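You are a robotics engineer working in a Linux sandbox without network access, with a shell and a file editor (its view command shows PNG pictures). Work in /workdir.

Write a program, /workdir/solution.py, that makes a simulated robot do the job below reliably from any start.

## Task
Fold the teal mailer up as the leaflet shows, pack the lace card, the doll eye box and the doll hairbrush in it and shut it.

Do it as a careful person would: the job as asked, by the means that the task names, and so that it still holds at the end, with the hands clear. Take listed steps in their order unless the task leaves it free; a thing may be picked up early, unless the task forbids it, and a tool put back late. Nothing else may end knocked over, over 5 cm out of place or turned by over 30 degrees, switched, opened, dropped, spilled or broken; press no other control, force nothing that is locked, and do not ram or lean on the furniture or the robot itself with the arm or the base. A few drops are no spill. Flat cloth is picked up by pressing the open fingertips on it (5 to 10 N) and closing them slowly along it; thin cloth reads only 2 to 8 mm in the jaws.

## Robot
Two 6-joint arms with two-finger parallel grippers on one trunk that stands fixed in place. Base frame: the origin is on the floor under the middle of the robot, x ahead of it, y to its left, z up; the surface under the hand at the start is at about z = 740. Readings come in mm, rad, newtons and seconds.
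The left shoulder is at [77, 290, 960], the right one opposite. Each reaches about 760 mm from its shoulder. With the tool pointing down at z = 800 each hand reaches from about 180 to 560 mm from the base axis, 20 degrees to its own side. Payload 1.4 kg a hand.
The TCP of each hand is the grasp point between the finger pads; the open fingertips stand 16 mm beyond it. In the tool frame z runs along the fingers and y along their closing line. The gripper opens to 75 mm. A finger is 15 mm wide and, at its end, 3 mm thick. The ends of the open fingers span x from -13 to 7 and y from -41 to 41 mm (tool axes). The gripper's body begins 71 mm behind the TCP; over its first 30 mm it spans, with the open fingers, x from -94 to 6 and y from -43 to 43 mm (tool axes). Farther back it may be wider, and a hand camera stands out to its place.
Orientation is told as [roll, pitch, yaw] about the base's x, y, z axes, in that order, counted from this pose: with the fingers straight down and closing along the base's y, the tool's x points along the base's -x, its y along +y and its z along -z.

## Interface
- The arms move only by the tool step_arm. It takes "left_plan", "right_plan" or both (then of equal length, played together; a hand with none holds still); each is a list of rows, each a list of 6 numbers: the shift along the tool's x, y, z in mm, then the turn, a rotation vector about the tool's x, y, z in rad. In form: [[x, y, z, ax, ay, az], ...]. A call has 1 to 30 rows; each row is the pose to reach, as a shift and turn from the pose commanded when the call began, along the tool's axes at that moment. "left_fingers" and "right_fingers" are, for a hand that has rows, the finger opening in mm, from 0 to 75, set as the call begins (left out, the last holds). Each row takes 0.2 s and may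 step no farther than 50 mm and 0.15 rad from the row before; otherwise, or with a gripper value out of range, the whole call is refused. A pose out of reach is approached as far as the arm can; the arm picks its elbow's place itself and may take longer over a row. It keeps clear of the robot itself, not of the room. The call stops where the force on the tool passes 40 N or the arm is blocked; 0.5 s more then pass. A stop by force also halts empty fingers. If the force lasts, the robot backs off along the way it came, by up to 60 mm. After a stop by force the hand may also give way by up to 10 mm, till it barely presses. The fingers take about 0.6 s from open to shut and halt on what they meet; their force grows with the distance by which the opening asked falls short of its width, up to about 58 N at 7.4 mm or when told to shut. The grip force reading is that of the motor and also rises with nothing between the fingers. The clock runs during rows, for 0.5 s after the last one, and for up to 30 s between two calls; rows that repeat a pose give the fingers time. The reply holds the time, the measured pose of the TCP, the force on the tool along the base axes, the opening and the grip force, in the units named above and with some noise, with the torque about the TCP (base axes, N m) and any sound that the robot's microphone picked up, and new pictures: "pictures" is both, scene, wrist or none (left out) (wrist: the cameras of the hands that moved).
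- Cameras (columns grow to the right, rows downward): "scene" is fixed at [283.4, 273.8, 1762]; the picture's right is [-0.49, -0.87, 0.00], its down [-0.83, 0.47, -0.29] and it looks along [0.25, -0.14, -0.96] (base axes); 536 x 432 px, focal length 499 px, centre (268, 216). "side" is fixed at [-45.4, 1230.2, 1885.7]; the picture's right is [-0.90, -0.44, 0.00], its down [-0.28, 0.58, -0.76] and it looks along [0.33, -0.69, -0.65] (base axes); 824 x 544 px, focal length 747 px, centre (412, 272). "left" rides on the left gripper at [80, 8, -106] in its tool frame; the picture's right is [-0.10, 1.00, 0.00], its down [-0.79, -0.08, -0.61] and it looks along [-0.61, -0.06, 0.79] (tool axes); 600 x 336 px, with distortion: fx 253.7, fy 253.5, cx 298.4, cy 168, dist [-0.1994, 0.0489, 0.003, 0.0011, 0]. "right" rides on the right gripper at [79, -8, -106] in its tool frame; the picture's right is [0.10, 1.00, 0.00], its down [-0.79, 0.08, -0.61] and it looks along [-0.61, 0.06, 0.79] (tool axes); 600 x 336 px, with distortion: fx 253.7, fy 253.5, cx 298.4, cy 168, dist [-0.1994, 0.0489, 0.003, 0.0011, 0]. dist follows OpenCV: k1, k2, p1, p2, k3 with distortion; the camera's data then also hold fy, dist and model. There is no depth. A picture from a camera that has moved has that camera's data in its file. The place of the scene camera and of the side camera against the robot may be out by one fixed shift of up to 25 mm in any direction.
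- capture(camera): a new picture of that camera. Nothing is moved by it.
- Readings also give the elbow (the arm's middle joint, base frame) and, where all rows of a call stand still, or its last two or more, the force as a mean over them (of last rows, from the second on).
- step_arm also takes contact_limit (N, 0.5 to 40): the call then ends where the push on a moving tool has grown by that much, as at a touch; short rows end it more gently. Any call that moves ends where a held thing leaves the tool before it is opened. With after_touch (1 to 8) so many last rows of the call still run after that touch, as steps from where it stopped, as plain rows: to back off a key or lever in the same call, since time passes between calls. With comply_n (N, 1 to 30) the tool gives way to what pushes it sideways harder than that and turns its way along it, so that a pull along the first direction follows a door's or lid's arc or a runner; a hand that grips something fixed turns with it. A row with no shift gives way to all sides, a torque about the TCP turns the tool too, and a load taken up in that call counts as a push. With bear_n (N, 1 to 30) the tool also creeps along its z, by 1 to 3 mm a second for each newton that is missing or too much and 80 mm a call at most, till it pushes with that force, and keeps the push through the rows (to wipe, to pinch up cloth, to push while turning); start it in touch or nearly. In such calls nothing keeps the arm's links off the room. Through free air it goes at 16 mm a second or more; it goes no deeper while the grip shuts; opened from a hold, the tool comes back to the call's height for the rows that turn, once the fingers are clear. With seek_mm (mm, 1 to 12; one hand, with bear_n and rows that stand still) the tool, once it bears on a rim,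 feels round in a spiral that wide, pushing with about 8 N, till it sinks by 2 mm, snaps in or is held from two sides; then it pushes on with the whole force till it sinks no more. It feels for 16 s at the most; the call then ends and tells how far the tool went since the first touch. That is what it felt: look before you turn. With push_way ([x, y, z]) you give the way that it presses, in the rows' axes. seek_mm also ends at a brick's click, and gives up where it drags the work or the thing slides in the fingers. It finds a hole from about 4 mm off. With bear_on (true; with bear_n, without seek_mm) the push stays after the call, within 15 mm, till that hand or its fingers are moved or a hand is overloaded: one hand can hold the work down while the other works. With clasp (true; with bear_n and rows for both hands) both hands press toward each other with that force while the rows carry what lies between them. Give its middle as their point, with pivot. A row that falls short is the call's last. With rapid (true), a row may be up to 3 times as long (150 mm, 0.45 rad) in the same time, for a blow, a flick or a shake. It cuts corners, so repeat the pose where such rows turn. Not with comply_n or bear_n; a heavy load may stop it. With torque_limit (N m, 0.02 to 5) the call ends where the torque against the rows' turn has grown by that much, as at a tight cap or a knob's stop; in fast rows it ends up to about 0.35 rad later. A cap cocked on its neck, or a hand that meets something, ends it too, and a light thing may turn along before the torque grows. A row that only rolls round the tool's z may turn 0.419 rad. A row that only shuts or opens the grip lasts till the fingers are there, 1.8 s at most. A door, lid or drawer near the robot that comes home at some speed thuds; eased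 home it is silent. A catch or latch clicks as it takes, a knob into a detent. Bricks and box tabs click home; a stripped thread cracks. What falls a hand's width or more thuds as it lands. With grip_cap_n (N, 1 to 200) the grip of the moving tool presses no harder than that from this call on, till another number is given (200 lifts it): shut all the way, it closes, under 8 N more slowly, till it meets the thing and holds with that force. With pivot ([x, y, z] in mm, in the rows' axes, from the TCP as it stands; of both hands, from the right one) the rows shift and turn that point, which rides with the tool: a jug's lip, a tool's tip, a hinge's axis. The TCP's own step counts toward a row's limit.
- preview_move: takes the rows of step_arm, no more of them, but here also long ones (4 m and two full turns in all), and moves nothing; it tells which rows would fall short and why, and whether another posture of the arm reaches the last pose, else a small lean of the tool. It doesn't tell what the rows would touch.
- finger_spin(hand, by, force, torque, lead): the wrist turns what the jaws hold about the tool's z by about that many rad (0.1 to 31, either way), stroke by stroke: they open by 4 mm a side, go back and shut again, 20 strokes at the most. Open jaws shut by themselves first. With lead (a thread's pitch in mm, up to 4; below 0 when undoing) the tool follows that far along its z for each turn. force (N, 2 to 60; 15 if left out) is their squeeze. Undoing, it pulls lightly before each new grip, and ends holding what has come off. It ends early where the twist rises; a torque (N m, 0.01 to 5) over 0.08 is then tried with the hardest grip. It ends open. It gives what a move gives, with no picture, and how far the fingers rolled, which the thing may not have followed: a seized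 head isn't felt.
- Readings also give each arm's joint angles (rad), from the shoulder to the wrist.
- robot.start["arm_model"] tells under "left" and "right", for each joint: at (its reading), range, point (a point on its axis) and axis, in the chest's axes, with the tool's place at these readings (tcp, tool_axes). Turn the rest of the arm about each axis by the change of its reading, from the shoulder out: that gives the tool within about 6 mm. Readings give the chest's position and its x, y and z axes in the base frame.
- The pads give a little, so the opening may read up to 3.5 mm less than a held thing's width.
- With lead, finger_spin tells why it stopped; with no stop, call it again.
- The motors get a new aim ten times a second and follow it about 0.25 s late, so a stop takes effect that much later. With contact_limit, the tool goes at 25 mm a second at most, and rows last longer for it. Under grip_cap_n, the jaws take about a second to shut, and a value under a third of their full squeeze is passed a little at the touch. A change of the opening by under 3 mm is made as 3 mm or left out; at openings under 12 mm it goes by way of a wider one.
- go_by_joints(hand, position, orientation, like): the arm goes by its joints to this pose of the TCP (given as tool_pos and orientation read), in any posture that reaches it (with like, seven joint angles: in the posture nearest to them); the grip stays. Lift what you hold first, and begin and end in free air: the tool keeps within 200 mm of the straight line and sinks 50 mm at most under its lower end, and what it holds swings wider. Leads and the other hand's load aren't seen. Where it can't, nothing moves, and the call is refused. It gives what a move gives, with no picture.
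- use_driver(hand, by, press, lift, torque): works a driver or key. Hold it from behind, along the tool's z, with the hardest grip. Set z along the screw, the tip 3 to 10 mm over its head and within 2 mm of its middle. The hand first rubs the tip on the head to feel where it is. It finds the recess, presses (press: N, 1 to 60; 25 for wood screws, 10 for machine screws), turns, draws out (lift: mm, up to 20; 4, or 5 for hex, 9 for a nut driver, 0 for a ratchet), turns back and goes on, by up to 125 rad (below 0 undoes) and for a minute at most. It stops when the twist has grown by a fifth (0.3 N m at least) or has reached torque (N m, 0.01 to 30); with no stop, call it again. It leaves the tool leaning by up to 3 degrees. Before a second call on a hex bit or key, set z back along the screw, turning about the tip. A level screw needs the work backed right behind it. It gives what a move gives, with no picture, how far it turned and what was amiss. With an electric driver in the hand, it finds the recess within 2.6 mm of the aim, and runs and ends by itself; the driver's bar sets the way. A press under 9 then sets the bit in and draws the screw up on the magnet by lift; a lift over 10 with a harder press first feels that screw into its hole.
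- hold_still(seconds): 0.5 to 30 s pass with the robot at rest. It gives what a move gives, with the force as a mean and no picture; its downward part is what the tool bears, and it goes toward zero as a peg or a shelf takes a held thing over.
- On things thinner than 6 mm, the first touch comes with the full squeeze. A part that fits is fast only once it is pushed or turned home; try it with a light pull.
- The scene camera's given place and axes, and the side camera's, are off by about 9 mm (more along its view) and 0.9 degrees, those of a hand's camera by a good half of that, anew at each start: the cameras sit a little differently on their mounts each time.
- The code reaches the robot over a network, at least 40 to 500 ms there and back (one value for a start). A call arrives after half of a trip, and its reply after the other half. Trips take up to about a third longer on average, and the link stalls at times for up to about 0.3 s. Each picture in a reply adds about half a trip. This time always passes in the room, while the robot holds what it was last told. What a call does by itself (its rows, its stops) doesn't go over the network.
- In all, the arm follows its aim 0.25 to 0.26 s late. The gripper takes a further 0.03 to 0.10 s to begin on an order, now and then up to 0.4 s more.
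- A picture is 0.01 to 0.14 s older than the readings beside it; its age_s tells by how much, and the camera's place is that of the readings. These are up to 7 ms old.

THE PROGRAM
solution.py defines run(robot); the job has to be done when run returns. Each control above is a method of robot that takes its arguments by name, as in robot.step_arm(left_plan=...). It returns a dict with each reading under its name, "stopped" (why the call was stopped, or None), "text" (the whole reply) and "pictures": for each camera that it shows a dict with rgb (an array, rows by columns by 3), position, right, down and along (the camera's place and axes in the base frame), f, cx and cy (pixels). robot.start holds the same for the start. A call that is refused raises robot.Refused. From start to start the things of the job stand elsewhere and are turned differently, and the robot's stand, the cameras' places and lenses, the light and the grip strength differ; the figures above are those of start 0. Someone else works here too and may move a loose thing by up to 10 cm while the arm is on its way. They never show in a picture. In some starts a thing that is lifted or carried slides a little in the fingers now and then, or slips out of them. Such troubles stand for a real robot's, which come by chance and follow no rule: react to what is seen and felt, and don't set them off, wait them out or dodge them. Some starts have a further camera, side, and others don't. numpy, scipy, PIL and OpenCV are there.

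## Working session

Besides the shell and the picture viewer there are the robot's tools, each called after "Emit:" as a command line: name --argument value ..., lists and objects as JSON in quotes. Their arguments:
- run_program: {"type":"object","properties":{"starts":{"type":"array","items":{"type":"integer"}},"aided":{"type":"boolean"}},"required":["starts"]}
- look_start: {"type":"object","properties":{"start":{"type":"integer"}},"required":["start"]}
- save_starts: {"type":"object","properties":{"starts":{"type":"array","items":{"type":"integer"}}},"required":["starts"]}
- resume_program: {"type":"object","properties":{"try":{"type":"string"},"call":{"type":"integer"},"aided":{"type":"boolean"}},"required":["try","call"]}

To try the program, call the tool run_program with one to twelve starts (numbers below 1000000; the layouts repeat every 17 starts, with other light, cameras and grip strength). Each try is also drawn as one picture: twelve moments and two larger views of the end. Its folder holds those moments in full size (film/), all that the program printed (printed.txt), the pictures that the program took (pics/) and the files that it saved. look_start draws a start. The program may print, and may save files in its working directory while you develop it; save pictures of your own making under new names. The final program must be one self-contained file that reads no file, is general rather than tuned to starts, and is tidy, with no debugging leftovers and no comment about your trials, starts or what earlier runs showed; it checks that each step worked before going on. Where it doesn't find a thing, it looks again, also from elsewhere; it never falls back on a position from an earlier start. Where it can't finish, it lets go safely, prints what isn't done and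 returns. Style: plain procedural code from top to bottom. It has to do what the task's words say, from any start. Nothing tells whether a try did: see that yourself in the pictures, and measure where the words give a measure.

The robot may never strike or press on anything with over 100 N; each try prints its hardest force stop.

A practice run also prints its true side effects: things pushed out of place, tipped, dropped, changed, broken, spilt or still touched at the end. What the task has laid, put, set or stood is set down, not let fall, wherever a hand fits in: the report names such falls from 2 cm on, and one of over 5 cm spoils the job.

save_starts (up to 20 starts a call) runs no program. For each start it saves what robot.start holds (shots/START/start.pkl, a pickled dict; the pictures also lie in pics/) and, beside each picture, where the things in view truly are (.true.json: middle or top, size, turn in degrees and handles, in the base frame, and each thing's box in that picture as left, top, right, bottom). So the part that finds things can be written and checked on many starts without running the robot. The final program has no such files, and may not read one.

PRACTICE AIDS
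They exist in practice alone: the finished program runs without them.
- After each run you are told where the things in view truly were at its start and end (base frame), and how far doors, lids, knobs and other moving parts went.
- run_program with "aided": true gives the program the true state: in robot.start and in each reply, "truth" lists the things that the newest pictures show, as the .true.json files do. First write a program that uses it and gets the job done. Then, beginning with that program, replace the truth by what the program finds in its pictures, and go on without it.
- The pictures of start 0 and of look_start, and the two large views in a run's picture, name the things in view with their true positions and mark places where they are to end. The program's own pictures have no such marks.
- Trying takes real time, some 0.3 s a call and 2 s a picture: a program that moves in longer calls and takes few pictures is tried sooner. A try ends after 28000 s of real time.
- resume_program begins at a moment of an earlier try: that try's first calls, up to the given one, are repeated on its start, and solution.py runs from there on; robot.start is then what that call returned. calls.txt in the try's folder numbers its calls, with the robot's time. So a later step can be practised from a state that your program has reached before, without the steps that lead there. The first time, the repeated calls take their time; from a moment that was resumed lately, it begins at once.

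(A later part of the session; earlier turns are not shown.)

```bash
cd /workdir && cat src/d_vision.py src/d_vision2.py
```

```text
# ---------------------------------------------------------------- seeing

# A finger's edges as its camera sees them (tool frame, y from the finger's inner face).
FINGER_CORNERS = vec([[9.32, 2.24, 8.31], [9.34, 7.37, -20.41], [9.78, 21.58, -48.43],
                      [10.83, -0.86, 12.37], [-2.44, -1.52, 10.53], [-43.19, 0.97, -34.16]])


def project(picture, camera, points):
    local = (np.asarray(points, float) - camera[:3, 3]) @ camera[:3, :3]
    depth = np.maximum(local[..., 2], 1e-3)
    x, y = np.clip(local[..., 0] / depth, -9, 9), np.clip(local[..., 1] / depth, -9, 9)
    if "dist" in picture:
        k1, k2, p1, p2, k3 = picture["dist"]
        r = x * x + y * y
        grow = 1 + r * (k1 + r * (k2 + r * k3))
        x, y = x * grow + 2 * p1 * x * y + p2 * (r + 2 * x * x), y * grow + p1 * (r + 2 * y * y) + 2 * p2 * x * y
    return np.stack([picture["f"] * x + picture["cx"], picture.get("fy", picture["f"]) * y + picture["cy"]], -1)


def take_view(name):
    """A new picture, with what is known of its camera's place and of where the arms hide things."""
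    view = SimpleNamespace(name=name, picture=call("capture", camera=name)["pictures"][name])
    if name in HANDS:
        arm = S.arms[name]
        view.q, view.way, view.opening = arm.q.copy(), arm.way.copy(), S.reply[name + "_grip_width"]
        view.torques = weight_torques(arm, arm.q)
        view.camera = true_pose(name) @ true_mount(arm)
    else:
        view.camera = S.fixed_cameras.setdefault(name, camera_pose(view.picture))
    return develop(view, [arm_balls(hand, arm.q, S.reply[hand + "_grip_width"]) for hand, arm in S.arms.items()])


def develop(view, arms):
    rgb = view.picture["rgb"].astype(np.float32)
    view.teal, view.bright = (rgb[..., 1] + rgb[..., 2]) / 2 - rgb[..., 0], rgb[..., 1]
    view.tint, view.free = view.teal / (view.bright + 12), np.ones(rgb.shape[:2], np.float32)
    for middles, radii in arms:
        local = apply(inverse(view.camera), middles)
        seen = (unit(local)[:, 2] > 0.47) & (local[:, 2] > radii + 20)
        sizes = view.picture["f"] * (radii[seen] + (3.5 if view.name in HANDS else 12)) / local[seen, 2]
        for pixel, size in zip(project(view.picture, view.camera, middles[seen]), sizes):
            cv2.circle(view.free, pixel.round().astype(int).tolist(), int(size), 0, -1)
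    return view


def sample(image, pixels, outside=0.0):
    return map_coordinates(image, [pixels[..., 1], pixels[..., 0]], order=1, cval=outside)


def from_above(view, image, corner, size, z=TABLE, pitch=2.0):
    """An image of the view laid on a level plane; its rows run along x and its columns along y from the corner."""
    x, y = np.meshgrid(*[corner[i] + np.arange(0, size[i], pitch) for i in (0, 1)], indexing="ij")
    pixels = project(view.picture, view.camera, np.stack([x, y, np.full_like(x, z)], -1)).astype(np.float32)
    return cv2.remap(image, pixels[..., 0], pixels[..., 1], cv2.INTER_LINEAR)


def profiles(image, pixels, normals, reach):
    offsets = np.arange(-reach - 5, reach + 5.01, 0.5)
    return offsets, sample(image, pixels[:, None] + offsets[None, :, None] * normals[:, None], np.nan)


def step_place(offsets, values, best):
    """The middle of the fall in each profile around its sample number best + 10."""
    falls, rows, near = np.nan_to_num(values[:, :-2] - values[:, 2:]), np.arange(len(best)), np.arange(-4, 5)
    weights = np.clip(falls[rows[:, None], best[:, None] + 9 + near], 0, None)
    weights = np.clip(weights - 0.3 * weights.max(1, keepdims=True), 0, None)
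    return offsets[best + 10] + 0.5 * (weights @ near) / (weights.sum(1) + 1e-9)


def picture_normals(view, camera, points, tangents, outward):
    pixels = project(view.picture, camera, points)
    along = unit(project(view.picture, camera, points + 0.3 * tangents) - pixels)
    normals = np.c_[along[:, 1], -along[:, 0]]
    return pixels, normals * np.sign(((project(view.picture, camera, points + 0.3 * outward) - pixels) * normals).sum(1))[:, None]


def find_rims(view, camera, mailer, reach, among=True):
    """Where the mailer's silhouette and cut edges lie in a picture, within reach pixels of where the model has them."""
    poses, eye, chosen = panel_poses(mailer), camera[:3, 3], np.flatnonzero(np.ones(len(RIM_PANEL), bool) & among)
    stack = vec(list(poses.values()))[RIM_PANEL[chosen]]
    R, origin = stack[:, :3, :3], stack[:, :3, 3]
    flat = RIM_POINT[chosen] + UP * CARD * (((eye - origin) * R[:, :, 2]).sum(1) > CARD / 2)[:, None]
    points, outward = np.einsum("nij,nj->ni", R, flat) + origin, np.einsum("nij,nj->ni", R, RIM_NORMAL[chosen])
    tangents, sight = np.cross(outward, R[:, :, 2]), points - eye
    across = unit(np.cross(tangents, sight))
    across *= np.sign((across * outward).sum(1))[:, None]
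    pixel = np.linalg.norm(sight, axis=1, keepdims=True) / view.picture["f"]
    pixels, normals = picture_normals(view, camera, points, tangents, outward)
    shares = ray_hits(poses, eye, np.vstack([points - 0.3 * outward, points + across * pixel, points + 3.5 * across * pixel]))
    nearest = shares.min(1).reshape(3, -1)
    keep = (nearest[0] > 0.985) & (unit(sight) @ camera[:3, 2] > 0.47) & (sample(view.free, pixels + 2 * normals) > 0.9)
    outline = np.isinf(nearest[1:]).all(0) & (abs((unit(sight) * R[:, :, 2]).sum(1)) > 0.12)
    cut = RIM_CUT[chosen] & (CARD * abs((across * R[:, :, 2]).sum(1)) > 1.1 * pixel[:, 0]) & ((sight * outward).sum(1) < 0)
    keep &= outline | (cut & (nearest[2] > 1.03))
    pixels, normals, outline = pixels[keep], normals[keep], outline[keep, None]
    offsets, teal = profiles(view.teal, pixels, normals, reach)
    tint, bright = [np.nan_to_num(profiles(image, pixels, normals, reach)[1]) for image in (view.tint, view.bright)]
    fall = np.nan_to_num(teal[:, :-4] - teal[:, 4:], nan=-1)[:, 8:-8]
    inner, near, far = tint[:, 5:-15], tint[:, 12:-8], tint[:, 20:]
    fall[~np.where(outline, (bright[:, 20:] > 45) & (far < 0.45 * inner), near < 0.72 * inner) | (inner < 0.19)] = -1
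    best = (fall / (1 + (offsets[10:-10] / (2 * reach)) ** 2)).argmax(1)
    found = fall[np.arange(len(best)), best] > np.where(outline[:, 0], 8, 6)
    seen, panels = pixels + step_place(offsets, teal, best)[:, None] * normals, RIM_PANEL[chosen][keep]
    return SimpleNamespace(panel=panels[found], flat=flat[keep][found], seen=seen[found], normals=normals[found], expected=panels,
                           trust=np.where(outline[found, 0], 1, 0.4))


def rim_misses(view, camera, poses, rims):
    stack = poses[rims.panel]
    points = np.einsum("nij,nj->ni", stack[:, :3, :3], rims.flat) + stack[:, :3, 3]
    return ((project(view.picture, camera, points) - rims.seen) * rims.normals).sum(1)


def fit_pose(pose, find, misses, spread, reaches):
    """Refines a camera's pose by edges; gives it with the information (inverse covariance) that the edges hold."""
    x, information, good = np.zeros(6), np.zeros((6, 6)), 0
    for reach in reaches:
        edges = find(pose @ nudge(x), reach)
        if len(edges.seen) < 12:
            return pose, np.zeros((6, 6)), 0
        for _ in range(4):
            r, Jm = jacobian(lambda y: misses(pose @ nudge(y), edges), x, spread * 1e-3)
            weights = 1 / (1 + (r / (reach / 7)) ** 2) / (reach / 4) ** 2
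            information = Jm.T @ (Jm * weights[:, None])
            x = x - np.linalg.solve(information + np.diag(spread ** -2.0), Jm.T @ (weights * r) + x / spread ** 2)
        good = int((abs(r) < 0.6).sum())
    return pose @ nudge(x), information, good


def locate_camera(view, mailer, spread, reaches):
    poses = vec(list(panel_poses(mailer).values()))
    return fit_pose(view.camera, lambda camera, reach: find_rims(view, camera, mailer, reach),
                    lambda camera, rims: rim_misses(view, camera, poses, rims), spread, reaches)


def find_fingers(view, mount, reach):
    """Where the fingers' edges lie in a hand's picture, within reach pixels of where this mount has them."""
    lines = [(0, 1, 8, (0, 1, 0)), (1, 2, 8, (0, 1, 0)), (0, 3, 1, (0, 0, 1))]
    if view.opening > 20:
        lines += [(3, 4, 3, (0, -1, 0)), (4, 5, 8, (0, -1, 0))]
    rows = []
    for a, b, count, outward in lines:
        along = FINGER_CORNERS[b] - FINGER_CORNERS[a]
        for t in np.linspace(0, 1, count + 2)[1:-1]:
            rows += [vec([FINGER_CORNERS[a] + t * along + (0, view.opening / 2, 0), unit(along), outward]) * (1, s, 1) for s in (-1, 1)]
    points, tangents, outward = vec(rows).transpose(1, 0, 2)
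    pixels, normals = picture_normals(view, mount, points, tangents, outward)
    offsets, bright = profiles(view.bright, pixels, normals, reach)
    level = np.log(np.nan_to_num(bright) + 25)
    rise = np.where(bright[:, 6:-14] < 75, (level[:, 4:] - level[:, :-4])[:, 8:-8], 0)
    best = rise.argmax(1)
    found = rise[np.arange(len(best)), best] > 0.3
    seen = pixels + step_place(offsets, -bright, best)[:, None] * normals
    return SimpleNamespace(points=points[found], seen=seen[found], normals=normals[found])


def locate_mount(view):
    arm = S.arms[view.name]
    return fit_pose(true_mount(arm), lambda mount, reach: find_fingers(view, mount, reach),
                    lambda mount, e: ((project(view.picture, mount, e.points) - e.seen) * e.normals).sum(1),
                    ARM_SPREAD[24:], (20, 12, 6, 3, 3))


def search_mailer(view, yaws):
    """The place (x, y, yaw) at which the mailer, folded as it is, best covers the teal in a view, and the share covered."""
    corner, size, pitch, eye = vec(-250, -900), (1500, 1800), 5.0, view.camera[:3, 3]
    score = from_above(view, np.where(view.tint > 0.25, 1, -0.15).astype(np.float32) * view.free, corner, size, pitch=pitch)
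    best = -np.inf, None
    for yaw in yaws:
        shape, place = np.zeros((161, 161), np.float32), S.mailer.place[:2]
        for name, pose in panel_poses(SimpleNamespace(place=(*place, yaw), angles=S.mailer.angles)).items():
            rays = apply(pose, np.pad(PANELS[name].outline, ((0, 0), (0, 1)))) - eye
            cells = ((eye + rays * (TABLE - eye[2]) / rays[:, 2:])[:, :2] - place) / pitch + 80
            cv2.fillPoly(shape, [np.round(cells[:, ::-1]).astype(np.int32)], 1.0)
        rim = cv2.dilate(shape, np.ones((9, 9))) - shape
        _, value, _, (column, row) = cv2.minMaxLoc(cv2.matchTemplate(score, shape - rim, cv2.TM_CCORR) / shape.sum())
        if value > best[0]:
            best = value, vec(*(corner + pitch * (vec(row, column) + 80)), yaw)
    return best[1], best[0]


# ---------------------------------------------------------------- calibrating

STAND_SPREAD = vec(6, 6, 15, 0.02, 0.02, 0.01)
FIXED_SPREAD = vec(18, 18, 25, 0.016, 0.016, 0.016)
POSE_NOISE = vec(0.3, 0.3, 0.3, 0.0012, 0.0012, 0.0012)


def whitener(information, noise):
    """A matrix that scales a pose's miss to unit spread, given the edges' information and the model's own noise."""
    covariance = np.linalg.inv(information + np.diag((300 * noise) ** -2.0)) + np.diag(noise ** 2)
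    return np.linalg.cholesky(np.linalg.inv(covariance)).T


def add_sighting(view, wide):
    """Keeps where a hand's camera stood against the flat blank and against its own fingers."""
    spread = vec(12, 12, 12, 0.04, 0.04, 0.04) if wide else vec(5, 5, 5, 0.015, 0.015, 0.015)
    camera, information, good = locate_camera(view, S.mailer, spread, (36, 24, 14, 8, 4, 3, 3) if wide else (16, 8, 4, 3, 3))
    mount, mount_information, mount_good = locate_mount(view)
    if good < 60:
        return False
    S.sightings.append(SimpleNamespace(
        hand=view.name, q=view.q, way=view.way, torques=view.torques, stay=len(S.stays) - 1,
        camera=inverse(on_table(*S.mailer.place)) @ camera, white=whitener(information, POSE_NOISE),
        mount=mount, mount_white=whitener(mount_information * (mount_good > 20), 5 * POSE_NOISE)))
    return True


def calibrate():
    """Fits both arms' errors, the stand's and the blank's places to all sightings so far."""
    def misses(x, sighting):
        arm = S.arms[sighting.hand]
        errors, stand, place = x[:30], x[30:36], x[36:]
        mount = arm.mount @ nudge(errors[24:])
        tool = base_pose(arm, errors, stand) @ forward(arm, link_angles(errors, sighting.q, sighting.way, sighting.torques))[0]
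        return np.r_[sighting.white @ twist_of(inverse(on_table(*place) @ sighting.camera) @ tool @ mount),
                     sighting.mount_white @ twist_of(inverse(sighting.mount) @ mount)]

    x = np.r_[S.arms["left"].errors, S.arms["right"].errors, S.stand, np.ravel(S.stays)]
    guess = np.r_[ARM_GUESS, ARM_GUESS, np.zeros(6), np.ravel(S.stays)]
    spread = np.r_[ARM_SPREAD, ARM_SPREAD, STAND_SPREAD, [40, 40, 0.2] * len(S.stays)]
    for _ in range(3):
        normal, slope, sizes = np.diag(spread ** -2.0), (x - guess) / spread ** 2, []
        for sighting in S.sightings:
            used = np.r_[30 * HANDS.index(sighting.hand) + np.arange(30), 60:66, 66 + 3 * sighting.stay + np.arange(3)]
            r, Jm = jacobian(lambda y: misses(y, sighting), x[used], spread[used] * 1e-3)
            weights = np.repeat([1 / (1 + (part ** 2).sum() / 40) for part in (r[:6], r[6:])], 6)
            normal[np.ix_(used, used)] += Jm.T @ (Jm * weights[:, None])
            slope[used] += Jm.T @ (weights * r)
            sizes.append((np.linalg.norm(r[:6]), np.linalg.norm(r[6:])))
        x = x - np.linalg.solve(normal, slope)
    S.arms["left"].errors, S.arms["right"].errors, S.stand = x[:30], x[30:60], x[60:66]
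    S.stays = list(x[66:].reshape(-1, 3))
    S.mailer.place = S.stays[-1].copy()
    return vec(sizes)


# ---------------------------------------------------------------- following the mailer

VIEW_SPREAD = {True: vec(0.6, 0.6, 0.6, 0.002, 0.002, 0.002), False: vec(1.5, 1.5, 1.5, 0.0015, 0.0015, 0.0015)}


def fit_mailer(views, shift, folds, reaches):
    """Fits the mailer's place (off by about shift mm) and these folds (name: degrees of doubt) to its silhouette."""
    names, count = list(folds), 3 + len(folds)
    guess = np.r_[S.mailer.place, [S.mailer.angles[n] for n in names], np.zeros(6 * len(views))]
    spread = np.r_[shift, shift, shift / 150, list(folds.values()), np.ravel([VIEW_SPREAD[v.name in HANDS] for v in views])]

    def shaped(x):
        return SimpleNamespace(place=x[:3], angles={**S.mailer.angles, **dict(zip(names, x[3:count]))})

    x = guess.copy()
    for reach in reaches:
        rims = [find_rims(v, v.camera @ nudge(x[count + 6 * i:][:6]), shaped(x), reach) for i, v in enumerate(views)]
        for _ in range(3):
            steps = spread * 1e-3
            poses = [vec(list(panel_poses(shaped(x + np.eye(len(x))[k] * steps[k] * (k < count))).values())) for k in range(count + 1)]
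            normal, slope = np.diag(spread ** -2.0), (x - guess) / spread ** 2
            for i, (view, edges) in enumerate(zip(views, rims)):
                own = np.arange(6) + count + 6 * i
                r, camera_part = jacobian(lambda y: rim_misses(view, view.camera @ nudge(y), poses[-1], edges), x[own], steps[own])
                camera = view.camera @ nudge(x[own])
                Jm = np.column_stack([(rim_misses(view, camera, poses[k], edges) - r) / steps[k] for k in range(count)] + [camera_part])
                weights, used = edges.trust / (1 + (r / (reach / 7)) ** 2) / (reach / 3) ** 2, np.r_[:count, own]
                normal[np.ix_(used, used)] += Jm.T @ (Jm * weights[:, None])
                slope[used] += Jm.T @ (weights * r)
            x = x - np.linalg.solve(normal, slope)
    S.mailer = shaped(x)
    return [view.camera @ nudge(x[count + 6 * i:][:6]) for i, view in enumerate(views)]


def rim_counts(views, cameras, mailer, names, reach=1.5):
    """For each panel, how many of its rim points are seen where the model has them, and how many should be."""
    among = np.isin(RIM_PANEL, [list(PANELS).index(name) for name in names])
    rims = [find_rims(view, camera, mailer, reach, among) for view, camera in zip(views, cameras)]
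    return [sum(np.bincount(getattr(r, part), minlength=len(PANELS)) for r in rims) for part in ("panel", "expected")]


def side_angles(side, outer, bend):
    """The folds of a side whose two upper creases are bent by so much in all and left to themselves."""
    top = np.interp(bend, (20, 60, 115, 180), (0, 8, 39, 90))
    return {f"{side} outer": outer, f"{side} top": top, f"{side} inner": bend - top}


def scan_fold(views, cameras, name):
    """Sets a fold to the angle, of all that it may have, that the pictures bear out best; an outer wall with its whole side."""
    def support(angles):
        found, expected = rim_counts(views, cameras, refolded(angles), carried_by(name), 2.5)
        weights = [1 if panel in angles else 0.5 for panel in PANELS]
        return weights @ (found - 0.4 * expected) - 0.03 * max([abs(angles[n] - S.mailer.angles[n]) for n in angles])

    if "outer" in name:
        side = name.split()[0]
        choices = [side_angles(side, outer, bend) for outer in range(0, 76, 5) for bend in range(15, 136, 8)] + [side_angles(side, 90, 180)]
    else:
        choices = [{name: angle} for angle in range(0, 126, 3 if name in ("back", "lid") else 5)]
    S.mailer = refolded(max([{n: S.mailer.angles[n] for n in choices[0]}] + choices, key=support))


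def read_mailer(views, changed, shift=10):
    """Finds the mailer's place and folds in pictures, where some may have changed by much. Tells the share that fits."""
    loose = [n for name in changed for n in (carried_by(name) if "outer" in name else [name])]
    folds = {name: 10 if name in loose else 2.5 if angle > 3 else 0.4 for name, angle in S.mailer.angles.items()}
    cameras = fit_mailer(views, shift, folds, (22, 14, 8, 4))
    for name in FOLDS:
        if name in changed:
            scan_fold(views, cameras, name)
    cameras = fit_mailer(views, 3, {name: min(doubt, 4) for name, doubt in folds.items()}, (5, 3, 3))
    found, expected = rim_counts(views, cameras, S.mailer, PANELS)
    return found.sum() / max(expected.sum(), 80)
```

```bash
cd /workdir && cat src/d_vision3.py src/e_start.py src/f_hand.py
```

```text
# ---------------------------------------------------------------- finding the things and the furniture

def oblong(first, last, half):
    return vec([(first, -half), (last, -half), (last, half), (first, half)])


def oval(middle, long, short):
    angles = np.linspace(0, 2 * np.pi, 16, endpoint=False)
    return np.c_[middle + long * np.cos(angles), short * np.sin(angles)]


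# Each thing's parts: outline, bottom, top, and the colours of top and sides relative to the table's.
TAN, WHITE, PURPLE, BROWN = vec(1.25, 1, 0.68), vec(1.3, 1.3, 1.27), vec(0.38, 0.3, 0.52), vec(0.6, 0.46, 0.32)
LOOKS = {"lace card": [(oblong(-38, 38, 20), 6, 8, TAN, 0.7 * TAN), (oblong(-28, 28, 21.5), 0, 14, WHITE, 0.75 * WHITE),
                       (oblong(-6.5, 6.5, 22), 0, 16, PURPLE, PURPLE)],
         "doll eye box": [(oblong(-26, 26, 20), 0, 16, vec(1.4, 1.38, 1.3), 0.8 * PURPLE), (oval(0, 18, 9), 16, 16, 0.9 * WHITE, WHITE)],
         "doll hairbrush": [(oblong(-47, 0, 6.5), 0, 12, TAN, 0.75 * TAN), (oval(22, 25, 17), 0, 8, TAN, 0.75 * TAN),
                            (oval(22, 18, 11), 8, 14, BROWN, BROWN)]}
SIZES = {"lace card": (76, 44), "doll eye box": (52, 40), "doll hairbrush": (94, 34)}
THING_MIDDLE, SURE = TABLE + 8, 0.55


def contrast(ratios):
    """Colours relative to the table's, as logarithms in which hue counts for more than brightness."""
    logs = np.log(ratios)
    level = logs.mean(-1, keepdims=True)
    return np.clip(level, -0.7, 0.3) + 2.5 * (logs - level)


def contrast_map(view, corner, size, pitch):
    """The contrast to the table on the plane through the things' middles; 0 where that is hidden, teal or furniture."""
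    rgb, clear = [from_above(view, image, corner, size, THING_MIDDLE, pitch)
                  for image in (view.picture["rgb"] + np.float32(4), view.free * (view.tint < 0.22))]
    x, y = np.meshgrid(*[corner[i] + np.arange(0, size[i], pitch) - S.station[i] for i in (0, 1)], indexing="ij")
    clear = (clear > 0.9) & (x > -222) & (x < 285) & ((y > np.where(x > 185, 68, 30)) | ((abs(x - 85) < 90) & (abs(y + 145) < 105)))
    if clear.sum() < 50:
        return 0 * rgb
    rough = contrast(np.maximum(rgb, 4) / np.median(rgb[clear], axis=0))
    bare = (clear & (abs(rough).max(2) < 0.2)).astype(np.float32)[..., None]
    table, weight = [cv2.blur(image, (int(90 / pitch),) * 2) for image in (rough * bare, bare)]
    return ((rough - table / (weight[..., None] + 0.05)) * clear[..., None]).astype(np.float32)


def thing_picture(name, yaw, parallax, pitch, blur):
    """How a thing should look in a contrast map, and the patch of the map by which that is judged."""
    half = int((58 + 9 * abs(parallax).max()) / pitch)
    image = np.zeros((2 * half + 1, 2 * half + 1, 3), np.float32)
    for z in range(0, 17, 2):
        for outline, bottom, top, top_colour, side_colour in LOOKS[name]:
            if bottom <= z <= top:
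                cells = (outline @ turn([0, 0, yaw])[:2, :2].T + (z - 8) * parallax) / pitch + half
                colour = contrast(top_colour if z == top else side_colour).tolist()
                cv2.fillPoly(image, [np.round(16 * cells[:, ::-1]).astype(np.int32)], colour, shift=4)
    patch = cv2.dilate(image.any(2).astype(np.float32), cv2.getStructuringElement(cv2.MORPH_ELLIPSE, (1 + 2 * int(7 / pitch),) * 2))
    return cv2.GaussianBlur(image, (0, 0), blur / pitch), patch


def match_thing(view, name, middle, reach, yaws, pitch, taken):
    """How well (up to 1) a thing fits a view near a point, but not at taken ones, and at which place (x, y, yaw)."""
    sight = vec(*middle[:2], THING_MIDDLE) - view.camera[:3, 3]
    parallax, blur = np.clip(sight[:2] / -sight[2], -3, 3), np.linalg.norm(sight) / view.picture["f"]
    corner = vec(middle[:2]) - reach - 62 - 9 * abs(parallax).max()
    seen = contrast_map(view, corner, 2 * (middle[:2] - corner), pitch)
    for place in taken:
        cv2.circle(seen, ((place[:2] - corner)[::-1] / pitch).astype(int).tolist(), int(38 / pitch), (0, 0, 0), -1)
    best = -1, None
    for yaw in yaws:
        image, patch = thing_picture(name, yaw, parallax, pitch, blur)
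        energy = cv2.matchTemplate((seen ** 2).sum(2), patch, cv2.TM_CCORR) + (image ** 2).sum()
        _, fit, _, (column, row) = cv2.minMaxLoc(2 * cv2.matchTemplate(seen, image, cv2.TM_CCORR) / energy)
        if fit > best[0]:
            best = fit, vec(*(corner + pitch * (vec(row, column) + len(image) // 2)), yaw)
    return best


def best_match(view, name, middle, reach, taken=()):
    yaws = np.radians(np.arange(0, 360 if name == "doll hairbrush" else 180, 15))
    place = match_thing(view, name, middle, reach, yaws, 2.5, taken)[1]
    return match_thing(view, name, place, 8, place[2] + np.radians(np.arange(-12, 13, 2)), 1.0, taken)


def locate_thing(view, name, middle, reach):
    """The best fit of a thing, and its place, where none of the other things fits better."""
    taken = []
    for _ in LOOKS:
        fit, place = best_match(view, name, middle, reach, taken)
        if fit < SURE or all(best_match(view, rival, place, 8, taken)[0] < fit for rival in LOOKS if rival != name):
            return fit, place
        taken.append(place)
    return 0, place


# The other work on the table, counted from the middle of the nearer row of red hair strips: boxes with a rounded skin.
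FURNITURE = [((-174, -38, 0), (174, 33, 27), 0), ((-80, -142, 87), (-80, -142, 87), 73), ((-205, -190, 0), (-20, -95, 70), 0),
             ((178, -360, 0), (330, 70, 130), 0), ((212, -360, 0), (330, 70, 280), 0), ((272, 232, 0), (400, 663, 280), 0),
             ((-174, -326, 0), (174, -250, 27), 0)]


def locate_station(views):
    """The middle of the row of red strips that has no other to its left, and how well it was seen."""
    corner, size, pitch, red, seen = vec(100, -700), (750, 1000), 3.0, 0, 0.01
    for view in views:
        rgb = view.picture["rgb"].astype(np.float32)
        red += from_above(view, (rgb[..., 0] > 1.7 * rgb[..., 1] + 5) * view.free, corner, size, TABLE + 18, pitch)
        seen += from_above(view, view.free, corner, size, TABLE + 18, pitch)
    row = np.zeros((141, 121), np.float32)
    for x in np.arange(-140, 141, 56):
        for y, weight in ((0, 1), (288, -1)):
            cv2.ellipse(row, (12 + round(y / pitch), 70 + round(x / pitch)), (8, 5), 0, 0, 360, weight, -1)
    _, fit, _, (column, line) = cv2.minMaxLoc(cv2.matchTemplate(red / seen, cv2.GaussianBlur(row, (0, 0), 2), cv2.TM_CCORR))
    return corner + pitch * vec(line + 70, column + 12), fit / (row > 0).sum()


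# ---------------------------------------------------------------- getting ready

PARKED = {hand: frame(turn([0, 0, 0.5 * s]) @ DOWN, [230, 430 * s, 1020]) for hand, s in SIDES.items()}


def begin(robot):
    S.robot, S.reply, S.stand, S.clicks = robot, robot.start, np.zeros(6), 0
    S.arms = {hand: make_arm(robot.start, hand) for hand in HANDS}
    S.fixed_cameras, S.sightings, S.stays, S.obstacles, S.things, S.packed = {}, [], [], [], {}, []
    S.mailer = make_mailer(400, 150, 0)
    for hand in HANDS:
        here = read_pose(robot.start, hand)
        jump(hand, frame(here[:3, :3], [*here[:2, 3], max(here[2, 3], 1000)]))
        follow(hand, [PARKED[hand]], step=45)


def find_blank():
    """Finds the flat blank roughly: with the scene camera, or else with the left hand's."""
    for lookout in (None, (370, 330, 90, 0), (370, 180, 90, 0)):
        for view in views_from("left", [lookout]) if lookout else [take_view("scene")]:
            place, fit = search_mailer(view, np.radians(np.arange(-60, 61, 3)))
            if fit > 0.6:
                S.mailer.place = place
                S.stays.append(place)
                return
    raise Trouble("the blank was not found")


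def viewpoints(hand, count):
    """Varied poses of a hand from which its camera sees much of the blank, in a short order."""
    arm, room, random, chosen = S.arms[hand], surroundings(hand), np.random.default_rng(len(S.sightings)), []
    middle = spot(40, 0, 0)
    middle = middle + unit(arm.points[0] - middle) * (1, 1, 0) * np.clip(np.hypot(*(arm.points[0] - middle)[:2]) - 510, 0, 130)
    for _ in range(300 * count):
        place = middle + random.uniform((-130, -200, 70), (60, 200, 190))
        heading = np.arctan2(*(place - arm.points[0])[1::-1])
        R = turn([0, 0, heading + random.uniform(-1.6, 1.6)]) @ turn([*random.uniform(-0.6, 0.6, 2), 0]) @ DOWN
        pose = frame(R, place)
        eye, sight = apply(pose, [80, 0, -106]), R @ vec(-0.4, 0, 0.9)
        if sight[2] > -0.65 or np.linalg.norm(eye + sight * (TABLE - eye[2]) / sight[2] - middle) > 110 or place[0] > 560:
            continue
        q, miss = motor_angles(hand, pose, arm.q)
        if miss < 0.5 and min((q - arm.usable[:, 0]).min(), (arm.usable[:, 1] - q).min()) > 0.15 and room(q, 75) > 35:
            chosen.append((q[5], pose))
        if len(chosen) == count:
            break
    return [pose for _, pose in sorted(chosen, key=lambda c: c[0])]


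def learn_arm(hand, count):
    """Looks at the flat blank from many poses and calibrates the arm by it."""
    for number, pose in enumerate(viewpoints(hand, count)):
        travel(hand, pose, 75 * (number % 2))
        call("hold_still", seconds=0.5)
        known = sum(s.hand == hand for s in S.sightings)
        if add_sighting(take_view(hand), wide=known < 4) and known in (0, 1, 3):
            calibrate()
    travel(hand, PARKED[hand], 75)
    return calibrate()


def get_ready():
    """Calibrates both arms and the scene camera on the flat blank, then finds the furniture and the things."""
    for hand in HANDS:
        for _ in range(3):
            if sum(s.hand == hand for s in S.sightings) < 9:
                if not S.sightings or S.sightings[-1].hand == hand:
                    find_blank()
                learn_arm(hand, 12)
    view = take_view("scene")
    S.fixed_cameras["scene"] = view.camera = locate_camera(view, S.mailer, FIXED_SPREAD, (30, 20, 12, 6, 3, 3))[0]
    views = [view] + views_from("right", LOOKOUTS[:3])
    S.station, fit = locate_station(views)
    if fit < 0.3:
        raise Trouble("the other work on the table was not made out")
    S.obstacles = [(vec(low) + (*S.station, TABLE), vec(high) + (*S.station, TABLE), skin) for low, high, skin in FURNITURE]
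    find_things(LOOKS, views)


# ---------------------------------------------------------------- keeping clear

def make_hand_balls():
    """Balls that fill the hand (tool frame): middle, radius and the sign with which each follows the opening."""
    balls = []
    for z, back, thick in ((14, -7.5, 3.3), (6, -10, 4), (-4, -17, 5), (-15, -27, 7), (-28, -39, 11), (-44, -55, 19), (-62, -90, 20)):
        for x in np.linspace(back + thick / 2, 8 - thick / 2, 2 + int((8 - back) / max(thick, 9))):
            balls += [(x, s * thick / 2, z, thick / 2, s) for s in (-1, 1)]
    balls += [(x, y, -86, 16, 0) for x in np.linspace(-80, -8, 4) for y in np.linspace(-31, 31, 4)]
    balls += [(-44, 0, z, 32, 0) for z in (-115, -140, -166)] + [(-82, 0, -112, 16, 0)]
    balls += [(x, 0, z, 8, 0) for x, z in ((0, -120), (20, -119), (40, -118), (60, -117))] + [(88, 0, -113, 22, 0)]
    return vec(balls)


HAND_BALLS = make_hand_balls()
FINGERTIP = HAND_BALLS[:, 2] > -10
THING_BALL = 10.0
PLATFORM = (vec(-300, -430, 815), vec(150, 430, 892), 0)


def make_panel_sides():
    """For each panel, the lines (normal, distance) around it."""
    sides = np.zeros((len(PANELS), 8, 3))
    for number, panel in enumerate(PANELS.values()):
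        hull = cv2.convexHull(panel.outline.astype(np.float32))[:, 0].astype(float)
        normals = unit(np.roll(hull, -1, 0) - hull)[:, ::-1] * (1, -1)
        sides[number] = np.c_[normals, (normals * hull).sum(1)][np.arange(8) % len(hull)]
    return sides


PANEL_SIDES = make_panel_sides()


def arm_balls(hand, q, opening):
    """The middles and radii of balls that fill a hand and its arm at these motor angles."""
    arm = S.arms[hand]
    M, axes, points = forward(arm, link_angles(arm.errors, q, 0, weight_torques(arm, q)))
    middles = apply(M, np.vstack([HAND_BALLS[:, :3] + np.outer(HAND_BALLS[:, 4], (0, opening / 2, 0)), arm.load]))
    along = unit(points[3] - points[2])
    over = np.cross(along, axes[2])
    bend = points[2] + 60 * (0.97 * over + 0.24 * along) * np.sign(np.dot(over, points[2] - points[1]) + 1e-9)
    links = [(points[4] + 25 * axes[4], 38), (points[3], 38), ((points[3] + points[4]) / 2, 36), (points[2], 50)]
    links += [(bend + t * (points[3] - bend), 36) for t in np.linspace(0, 0.8, 5)]
    links += [(points[1] + t * (points[2] - points[1]), 45) for t in (0.3, 0.55, 0.8)]
    middles = np.vstack([middles, [p for p, _ in links]])
    return apply(base_pose(arm, arm.errors, S.stand), middles), np.r_[HAND_BALLS[:, 3], [THING_BALL] * len(arm.load), [r for _, r in links]]


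def panel_gaps(poses, middles, radii):
    """The gap between each panel and each ball."""
    local = np.einsum("pji,pnj->pni", poses[:, :3, :3], middles - poses[:, None, :3, 3])
    beside = (np.einsum("pki,pni->pnk", PANEL_SIDES[..., :2], local[..., :2]) - PANEL_SIDES[:, None, :, 2]).max(2)
    return np.hypot(np.maximum(beside, 0), np.maximum(abs(local[..., 2] - CARD / 2) - CARD / 2, 0)) - radii


def box_gaps(box, middles, radii):
    """The gap between each ball and a box (low corner, high corner, thickness of a rounded skin)."""
    return np.linalg.norm(middles - np.clip(middles, box[0], box[1]), axis=1) - box[2] - radii


def guarded_balls(hand, aim):
    """Balls along an arm's commanded pose, as large as the robot keeps clear of its other arm."""
    M, _, points = forward(S.arms[hand], aim)
    middles = np.vstack([np.linspace(points[2], points[3], 7), np.linspace(points[3], points[4], 3)[1:],
                         np.linspace(points[5], apply(M, [-44, 0, -100]), 2)])
    return middles, np.r_[[66] * 7, [48] * 4]


def balls_gap(a, b):
    return (cdist(a[0], b[0]) - a[1][:, None] - b[1]).min()


def other(hand):
    return HANDS[1 - HANDS.index(hand)]


def thing_balls(name, place):
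    """The middles of balls that fill a thing where it lies."""
    half = vec(SIZES[name]) / 2 - THING_BALL + 1
    return apply(on_table(*place), [(u, v, 8) for u in np.linspace(-half[0], half[0], 5) for v in (-half[1], half[1])])


def things_gap(middles, radii, but=None):
    gaps = [(cdist(thing_balls(name, place), middles) - radii).min() for name, place in S.things.items() if name != but]
    return min(gaps, default=np.inf) - THING_BALL


def surroundings(hand, target=None):
    """A function that tells how much room a hand and its arm have at given motor angles and opening.

    With a thing as their target, the fingers may touch that and the table.
    """
    poses, mate = vec(list(panel_poses(S.mailer).values())), S.arms[other(hand)]
    mate_balls, mate_guard = arm_balls(other(hand), mate.q, mate.opening), guarded_balls(other(hand), mate.aim)
    first = (HAND_BALLS[:, 2] > -35).sum() if target else 0

    def room(q, opening):
        middles, radii = arm_balls(hand, q, opening)
        gaps = [(middles[:, 2] - TABLE - radii)[first:].min(), panel_gaps(poses, middles, radii).min(), things_gap(middles, radii, target),
                balls_gap((middles, radii), mate_balls) - 10, balls_gap(guarded_balls(hand, q), mate_guard) + 10,
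                box_gaps(PLATFORM, middles[:-3], radii[:-3]).min() - 21]
        return min(gaps + [box_gaps(box, middles, radii).min() for box in S.obstacles])
    return room


def joint_line(a, b):
    count = int(np.ceil(max(abs(b - a) / vec(0.07, 0.07, 0.08, 0.12, 0.12, 0.14)))) + 1
    return list(np.linspace(a, b, count + 1)[1:])


def posture(hand, pose):
    """The motor angles for a true pose, or None where it is out of reach."""
    arm = S.arms[hand]
    heading = arm.axes[0, 2] * np.arctan2(*(apply(pose, [-44, 0, -166]) - arm.points[0])[1::-1])
    for seed in (arm.q, *[vec(heading, 0.5, 1.6, 0.6, 1.57, roll) for roll in (0, 1.5, -1.5)]):
        q, miss = motor_angles(hand, pose, seed)
        if miss < 1:
            return q
    return None


def find_way(hand, ends, opening, margin):
    """Motor angles on a way between two ends (motor angles, pose) that keeps a margin from everything, or None."""
    room, random, stops = surroundings(hand), np.random.default_rng(0), [q for q, _ in ends]
    slack = [(q, room(q, opening)) for q in stops]

    def link(a, b):
        clear = all(room(q, opening) > min([margin] + [gap - 2 + margin * abs(q - e).max() for e, gap in slack]) for q in joint_line(a, b))
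        return clear * (1e-3 + np.linalg.norm(b - a))

    links = vec([[0, link(*stops)], [0, 0]])
    for attempt in range(70):
        lengths, previous = dijkstra(links, directed=False, indices=0, return_predecessors=True)
        if np.isfinite(lengths[1]):
            aims, at = [], 1
            while at:
                aims, at = joint_line(stops[previous[at]], stops[at]) + aims, previous[at]
            return aims
        q, pose = ends[attempt % 2]
        stop = motor_angles(hand, raised(pose, random.normal(0, 40, 3) + (UP - pose[:3, 2]) * random.uniform(0, 120)), q)[0]
        if attempt % 5 == 4:
            stop = stop + (motor_angles(hand, PARKED[hand], stops[0])[0] - stop) * random.uniform(0.3, 1, 6)
        stop = np.clip(stop, *(S.arms[hand].usable + (0.15, -0.15)).T)
        if room(stop, opening) > margin:
            links = np.pad(links, (0, 1))
            for i in {0, 1, *np.argsort([np.linalg.norm(s - stop) for s in stops])[:6].tolist()}:
                links[i, -1] = link(stops[i], stop)
            stops.append(stop)
    return None


def travel(hand, pose, fingers=None):
    """Takes a hand through free air to a true pose, by a detour where the direct way is too tight.

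    The other hand makes way if it is idle. Fingers close only half way there, so that they catch nothing they have just left.
    """
    arm, end = S.arms[hand], posture(hand, pose)
    if end is None:
        raise Trouble(f"the {hand} hand cannot reach {pose[:3, 3].round()}")
    mate = other(hand)
    in_way = balls_gap(guarded_balls(hand, end), guarded_balls(mate, S.arms[mate].aim)) < 30
    if in_way and fingertip(mate)[2] > TABLE + 200 and not len(S.arms[mate].load) and pose is not PARKED[hand]:
        travel(mate, PARKED[mate])
    for margin in (22, 15, 9):
        aims = find_way(hand, [(arm.q, true_pose(hand)), (end, pose)], max(fingers or 0, arm.opening), margin)
        if aims:
            aims += [end + np.sign(end - ([arm.q] + aims)[-2]) * (FRICTION + arm.errors[12:18])] * 2
            arm.goal, arm.push, arm.extra = pose, np.zeros(3), np.zeros(3)
            if fingers is not None and fingers < arm.opening - 10 and fingertip(hand)[2] < TABLE + 200:
                send({hand: aims[:len(aims) // 2]})
                aims = aims[len(aims) // 2:]
            return send({hand: aims}, {hand: fingers})
    raise Trouble(f"the {hand} hand finds no free way to {pose[:3, 3].round()}")


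# ---------------------------------------------------------------- placing the fingertips

def attitude(pointing, camera_side):
    """The tool's axes for fingers that point one way, with the hand's camera (tool x) toward another."""
    z = unit(pointing)
    x = unit(camera_side - z * np.dot(camera_side, z))
    return vec([x, np.cross(z, x), z]).T


def leaning(way, degrees):
    """Pointing down, and by so many degrees along a level way."""
    return unit(way) * np.sin(np.radians(degrees)) - UP * np.cos(np.radians(degrees))


def tip_at(R, point, tip=TIP):
    return frame(R, vec(point) - R @ tip)
```

```bash
cd /workdir && cat src/f_look.py src/g_fold.py src/h_walls.py
```

```text
# ---------------------------------------------------------------- looking

# Where the right hand looks down on the table from: x, y, its camera's bearing and its lean away from that.
LOOKOUTS = [(410, -10, 90, -5), (420, -170, 90, -5), (400, -340, -90, -5), (330, -120, 180, 0), (450, -150, 200, 15)]


def high_pose(x, y, camera, lean, height):
    toward = turn([0, 0, np.radians(camera)])[:, 0]
    return tip_at(attitude(leaning(-toward, lean), toward), (x, y, TABLE + height))


def has_room(hand, pose):
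    q = posture(hand, pose)
    return q is not None and surroundings(hand)(q, 0) > 28


def views_from(hand, lookouts):
    views = []
    for pose in [high_pose(*lookout, 210) for lookout in lookouts]:
        if has_room(hand, pose):
            travel(hand, pose, 0)
            call("hold_still", seconds=0.5)
            views.append(take_view(hand))
    return views


def stand_by(*hands):
    """Takes hands to where they are out of the way and their cameras see the mailer."""
    for hand in hands:
        s = SIDES[hand]
        points = np.linspace(S.mailer.place[:2] + (-40, 160 * s), (300, 260 * s), 4)
        poses = [high_pose(*point, camera * s, 10, 230) for point in points for camera in (70, 95)]
        travel(hand, next((pose for pose in poses if has_room(hand, pose)), PARKED[hand]), 0)


def look(changed=(), hands=HANDS):
    """Reads the mailer's place and folds, of which some may have changed; searches for it if need be. Gives the views."""
    for _ in range(2):
        stand_by(*hands)
        call("hold_still", seconds=0.5)
        views, known = [take_view(name) for name in (*hands, "scene")], S.mailer
        results = [(read_mailer(views, changed), S.mailer)]
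        for view in views[::-1]:
            if results[-1][0] > 0.8:
                break
            S.mailer = refolded({}, known)
            S.mailer.place = search_mailer(view, known.place[2] + np.radians(np.arange(-45, 46, 3)))[0]
            results.append((read_mailer(views, changed), S.mailer))
        share, S.mailer = max(results, key=lambda result: result[0])
        if share > 0.7:
            return views
        changed = FOLDS
    raise Trouble("the mailer could not be made out")


def make_sure(hand):
    """Checks from close by that the mailer is still where it was last seen."""
    view = take_view(hand)
    found, expected = rim_counts([view], [view.camera], S.mailer, PANELS, 6)
    if found.sum() < 0.45 * expected.sum() - 10:
        raise Trouble("the mailer is not where it was")


def find_things(names, views=()):
    """Finds things in these views, or else from one lookout after the other."""
    missing, lookouts = list(names), list(LOOKOUTS)
    while missing:
        for name in list(missing):
            fits = [locate_thing(view, name, vec(S.station[0] + 30, -160), 310) for view in views]
            fit, place = max(fits, key=lambda result: result[0], default=(0, None))
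            if fit > SURE:
                S.things[name] = place
                missing.remove(name)
        if missing and not lookouts:
            raise Trouble(f"the {missing[0]} was not found")
        if missing:
            views = views_from("right", [lookouts.pop(0)])


def withdraw(hand):
    """Stops a hand pressing; it lets go of the card, or puts a thing back where it took it, and rises."""
    arm, width = S.arms[hand], S.reply[hand + "_grip_width"]
    arm.goal, arm.push, arm.extra, arm.contact = true_pose(hand), np.zeros(3), np.zeros(3), TIP
    if len(arm.load) and width > 5:
        return put_on_table(*S.taken)
    arm.load = np.zeros((0, 3))
    if fingertip(hand)[2] < TABLE + 215:
        inward = unit((arm.points[0] - fingertip(hand)) * (1, 1, 0)) * (arm.q[ELBOW] < 0.9)
        send({hand: [arm.q] * 4}, {hand: min(width + 20 * (width > arm.opening + 1), 75)}, grip_cap_n=200)
        follow(hand, [raised(arm.goal, 25 * UP - 25 * arm.goal[:3, 2] + 15 * inward)], step=10)


def back_off(trouble):
    print("Backing off:", trouble)
    for hand in HANDS:
        for _ in range(2):
            try:
                withdraw(hand)
                break
            except Trouble as more:
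                print("Backing off:", more)


# ---------------------------------------------------------------- working on the mailer

def spot(u, v, z):
    """A point given in the mailer's frame."""
    return apply(on_table(*S.mailer.place), [u, v, z])


def way(u, v, z=0.0):
    """A direction given in the mailer's frame."""
    return on_table(*S.mailer.place)[:3, :3] @ vec(u, v, z)


def bearing(degrees):
    """A level direction, counted from the mailer's u toward its v."""
    return way(np.cos(np.radians(degrees)), np.sin(np.radians(degrees)))


def aimed(heading, lean, camera):
    """The tool's axes for fingers that lean toward one bearing with the camera toward another."""
    return attitude(leaning(bearing(heading), lean), bearing(camera))


def slanted(along, across, camera):
    """The tool's axes for fingers that lean by so many degrees toward the mailer's u and v."""
    return attitude(way(*np.tan(np.radians([along, across])), -1), bearing(camera))


def resting(R, point, opening=0.0):
    """The pose in which the middle of the fingertips is over a point and their lowest corner as high as it."""
    corners = vec([(x, y, 0) for x in (-6.8, 6.7) for y in (-opening / 2 - 3.3, opening / 2 + 3.3)]) @ R.T
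    return tip_at(R, point - UP * corners[:, 2].min())


def press_down(hand, R, point, opening=0.0, force=12.0):
    """Sets the fingertips on a point and leaves them pressing there."""
    pose = resting(R, point, opening)
    travel(hand, raised(pose, 28 * UP), opening)
    make_sure(hand)
    follow(hand, [raised(pose, 6 * UP)], step=8)
    follow(hand, [pose, pose], step=2, push=[0 * UP, -force * UP])


def lift_off(hand, height=28):
    pose = tip_at(S.arms[hand].goal[:3, :3], fingertip(hand))
    follow(hand, [pose, raised(pose, height * UP)], step=12)


def drag_path(hand, goal):
    """Poses in which a hand's fingertips slide the blank to a place by its own outer wall, or None where it has no room.

    They go a little beyond the place, as they slip on the card.
    """
    s, room = SIDES[hand], surroundings(hand)
    points = vec([apply(on_table(*place), (0, 145 * s, CARD)) for place in np.linspace(S.mailer.place, goal, 8)])
    shift = points[-1] - points[0]
    points += np.outer(np.linspace(0, 1, 8), unit(shift)) * min(0.45 * np.linalg.norm(shift), 10)
    for camera in (90 * s, -90 * s, 130, -130, 180):
        path = [resting(aimed(0, 0, camera), point) for point in points]
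        postures = [posture(hand, pose) for pose in (raised(path[0], 8 * UP), raised(path[0], 30 * UP), raised(path[-1], 30 * UP))]
        if all(q is not None for q in postures) and room(postures[0], 0) > 4:
            if min(box_gaps(PLATFORM, *arm_balls(hand, q, 0))[:-3].min() for q in postures) > 45:
                return path
    return None


def drag(goal, force=6.0):
    """Slides the blank toward a place under the fingertips of both hands; with one hand alone, it is not turned."""
    paths = {hand: drag_path(hand, goal) for hand in HANDS}
    if None in paths.values():
        goal = vec(*goal[:2], S.mailer.place[2])
        paths = {hand: drag_path(hand, goal) for hand in HANDS}
    paths, aims = {hand: path for hand, path in paths.items() if path}, {}
    if not paths:
        raise Trouble("neither hand gets at the blank")
    for hand, path in paths.items():
        press_down(hand, path[0][:3, :3], apply(path[0], TIP), force=force)
    step = max(np.linalg.norm(path[1] - path[0]) for path in paths.values())
    for hand, path in paths.items():
        rows = [pose for A, B in zip(path, path[1:]) for pose in between(A, B, np.linalg.norm(B - A) / np.ceil(step / 7) + 1e-3)]
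        pushes = [force * (0.45 * unit(path[-1][:3, 3] - path[0][:3, 3]) - UP)] * (len(rows) + 5)
        aims[hand] = aims_along(hand, rows[:1] * 2 + rows + rows[-1:] * 3, pushes)
    send(aims)
    S.mailer.place = S.mailer.place + 0.8 * (goal - S.mailer.place)
    for hand in paths:
        lift_off(hand)


def panel_at(name, angle):
    """A panel's pose with its own fold at another angle."""
    return panel_poses(refolded({name: angle}))[name]


def sweep(hand, name, point, attitudes, angles, pushes, most):
    """Leads the fingertips round a crease with a point of its panel; forces are along the flat blank's axes."""
    poses = [panel_at(name, angle) for angle in angles]
    guide(hand, [tip_at(attitudes(angle), apply(M, point)) for angle, M in zip(angles, poses)], [M[:3, :3] for M in poses], pushes, most)
    S.mailer.angles[name] = angles[-1]


def rub_up(hand, name, point, attitudes, end):
    """Raises a flap by friction: shut fingers, set down beside a point of its edge, bear on it and carry it round its crease."""
    panel, start = PANELS[name], S.mailer.angles[name]
    outward = np.cross(UP, panel.axis)
    angles = np.linspace(start, end, 2 + int((end - start) / 7))
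    poses = [panel_at(name, angle) for angle in angles]
    edge, out = apply(poses[0], (*point, 0)), way(*outward)

    def at(place, angle=start):
        return resting(attitudes(angle), place + 3.3 * out - (edge[2] - TABLE) * UP)

    travel(hand, at(edge + 11 * out + 28 * UP), 0)
    follow(hand, [at(edge + 10 * out + 7 * UP)], step=10)
    firm = np.interp(angles, (0, 60, 90), (8, 8, 8) if start < 4 else (5.5, 2, 1))
    follow(hand, [at(edge + 7 * out), at(edge), at(edge)], step=2, push=[-UP, -1.5 * UP, -firm[0] * out - 1.5 * UP])
    guide(hand, [at(apply(M, (*point, 0)), angle) for angle, M in zip(angles[1:], poses[1:])], [M[:3, :3] for M in poses[1:]],
          [1.5 * UP - f * outward for f in firm[1:]], abs(panel.axis) + 2.5 * UP)
    S.mailer.angles[name] = end


def bear(hand, *forces):
    """Presses with one force after the other, from wherever the fingertips have got to."""
    for force in forces:
        follow(hand, [tip_at(S.arms[hand].goal[:3, :3], fingertip(hand))], step=8, push=force)


def turned(pose, point, rotation):
    """A pose turned about a point by a rotation vector."""
    R = turn(rotation)
    return frame(R, point - R @ point) @ pose


def pinch_poses(name, point, R, span, angles):
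    """Poses of a hand with one fingertip beside a flap's edge and the other on its crease, as it tilts about that."""
    axis = way(*PANELS[name].axis)
    out = np.cross(UP, axis)
    middle = spot(*point, 0) - out * (span / 2 - 1.5)
    start = turned(resting(R, middle, span + 5), middle + out * span / 2, -axis * CARD / span)
    return [turned(start, middle - out * (span / 2 + 3) + CARD * UP, axis * np.radians(angle)) for angle in angles]


def pinch_up(hand, name, point, R, end, span):
    """Raises a flat flap: pinches it between its edge and its crease and tilts the hand."""
    poses = pinch_poses(name, point, R, span, np.r_[0, 0.3, np.linspace(6, end, 8), 0.62 * end])
    travel(hand, raised(poses[0], 28 * UP), span + 5)
    make_sure(hand)
    follow(hand, [raised(poses[0], 6 * UP)], step=8)
    settle(hand)
    follow(hand, poses[:2], step=2, push=[0 * UP, -15 * UP])
    follow(hand, poses[1:2], push=-15 * UP, fingers=0, rest=8, grip_cap_n=9)
    follow(hand, poses[2:-1], step=14, push=-13 * UP)
    held = S.reply[hand + "_grip_width"] > span - 14
    follow(hand, poses[-1:], step=14, push=-8 * UP)
    follow(hand, poses[-1:], push=-8 * UP, fingers=75, rest=1, grip_cap_n=200)
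    follow(hand, [poses[-1], raised(poses[-1], -30 * poses[-1][:3, 2])], step=12)
    S.mailer.angles[name] = (0.57 * end - 7) * held


# ---------------------------------------------------------------- the front and back walls

def slide_blank(goal, within):
    """Slides the mailer, with its side walls still down, till it is within so many mm of a place."""
    for _ in range(7):
        miss = S.mailer.place - goal
        if np.hypot(*miss[:2]) < within and abs(miss[2]) < within / 200:
            return
        clear_way(goal)
        drag(goal)
        look()
    raise Trouble("the blank would not slide to its place")


def flat_place():
    return vec(min(379, S.station[0] - 57), 113, 0)


WALLS_PLACE = vec(389, 116, 0)
# The flaps that are creased first, so that a finger gets under them: hand, point of the edge, lean, camera, tilt, span.
CREASES = {"right inner": ("right", (0, -248.2), 20, 180, 48, 70), "front": ("left", (-133.8, 50), 0, 90, 42, 70),
           "left inner": ("left", (0, 248.2), 0, 180, 55, 70), "left wing": ("left", (205, 149.9), 35, 180, 60, 64)}


def crease(name):
    hand, point, lean, camera, tilt, span = CREASES[name]
    slide_blank(flat_place(), 9)
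    pinch_up(hand, name, point, aimed(0, lean, camera), tilt, span)


def lift_back_wall():
    R = aimed(-75, 60, 180)
    travel("left", tip_at(R, spot(178, 165, 30)), 0)
    follow("left", [tip_at(R, spot(178, 160, 6))], step=8)
    follow("left", [tip_at(R, spot(180, 125, 5)), tip_at(R, spot(182, 98, 5))], step=6, push=way(0, -1))
    angles = (2, 4, 7, 10, 14, 18, 23, 28, 34, 40, 47, 54, 61, 68, 75, 82, 89, 96, 103)
    sweep("left", "back", (182, 96, 5), lambda a: R, angles, [(0, -1, np.interp(a, (0, 20, 100), (1.5, 2.5, 1.5))) for a in angles], (2, 2, 4))
    follow("left", [tip_at(R, apply(panel_at("back", a), (182, 98, 5))) for a in range(96, 30, -8)], step=12)
    S.mailer.angles["back"] = 45


def bend_back_wall():
    def attitude_at(angle):
        return aimed(-72, np.interp(angle, (30, 45, 90, 110, 130, 150), (68, 72, 76, 76, 68, 56)), 180)

    def pose_at(angle, point):
        return tip_at(attitude_at(angle), apply(panel_at("back", angle), point))

    point = (146, 72, -6)
    follow("left", [pose_at(30, (165, 95, -5)), pose_at(32, point)], step=8)
    angles = range(40, 113, 8)
    sweep("left", "back", point, attitude_at, angles, [(0, 0, min((a - 40) / 20, 1.6)) for a in angles], (1, 2, 4))
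    sweep("left", "back", point, attitude_at, [114], (-2.5, 0, 1.8), (0.5, 1, 4))
    held = S.arms["right"].goal
    follow("right", [held, raised(held, way(-10, -25, 12)), raised(held, way(-30, -200, 30))], step=25)
    stand_by("right")
    sweep("left", "back", point, attitude_at, [122, 129, 135, 140, 144],
          [(-2.5, 0, 2), (-2.5, 0, 2.5), (-2.5, 0, 3), (-3, 0, 5), (-4, 0, 7)], (0.5, 1, 2))
    for f in (11, 13, 15): bear("left", way(-0.05 * f, 0, -f))
    S.arms["left"].extra = np.zeros(3)
    sweep("left", "back", point, attitude_at, [138, 128, 116, 104, 92], [(-2.5, 0, 3), (-2, 0, 1.3), (-1.5, 0, 1), (-1, 0, 0.5), (0, 0, 0)], (0.5, 0.5, 0.5))
    follow("left", [pose_at(65, point), raised(pose_at(65, point), way(10, 100, 0))], step=15)
    S.mailer.angles["back"] = 80


def fold_back_wall():
    slide_blank(flat_place(), 9)
    press_down("right", aimed(30, 37, 275), spot(-20, 57, CARD), force=13)
    lift_back_wall()
    bend_back_wall()


def fold_front_wall():
    def attitude_at(angle):
        return slanted(np.interp(angle, (45, 90, 148), (0, 20, 36)), -np.interp(angle, (45, 90, 148), (18, 30, 40)), 270)

    slide_blank(WALLS_PLACE, 7)
    press_down("right", aimed(70, 28, 272), spot(33, 42, CARD), force=13)
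    rub_up("left", "front", (-133.8, 60), attitude_at, 88)
    S.arms["left"].extra = np.zeros(3)
    point = (-119, 60, -4)
    sweep("left", "front", point, attitude_at, [95, 105, 115, 125, 132, 138, 143, 148, 150], np.outer([2.5] * 4 + [3.5, 5, 8, 11, 14], UP), (1, 1, 2))
    follow("left", [tip_at(attitude_at(a), apply(panel_at("front", a), point)) for a in range(135, 64, -10)], step=10)
    follow("left", [tip_at(attitude_at(65), spot(-100, 65, 95))], step=15)
    S.mailer.angles["front"] = 80
    lift_off("right")
```

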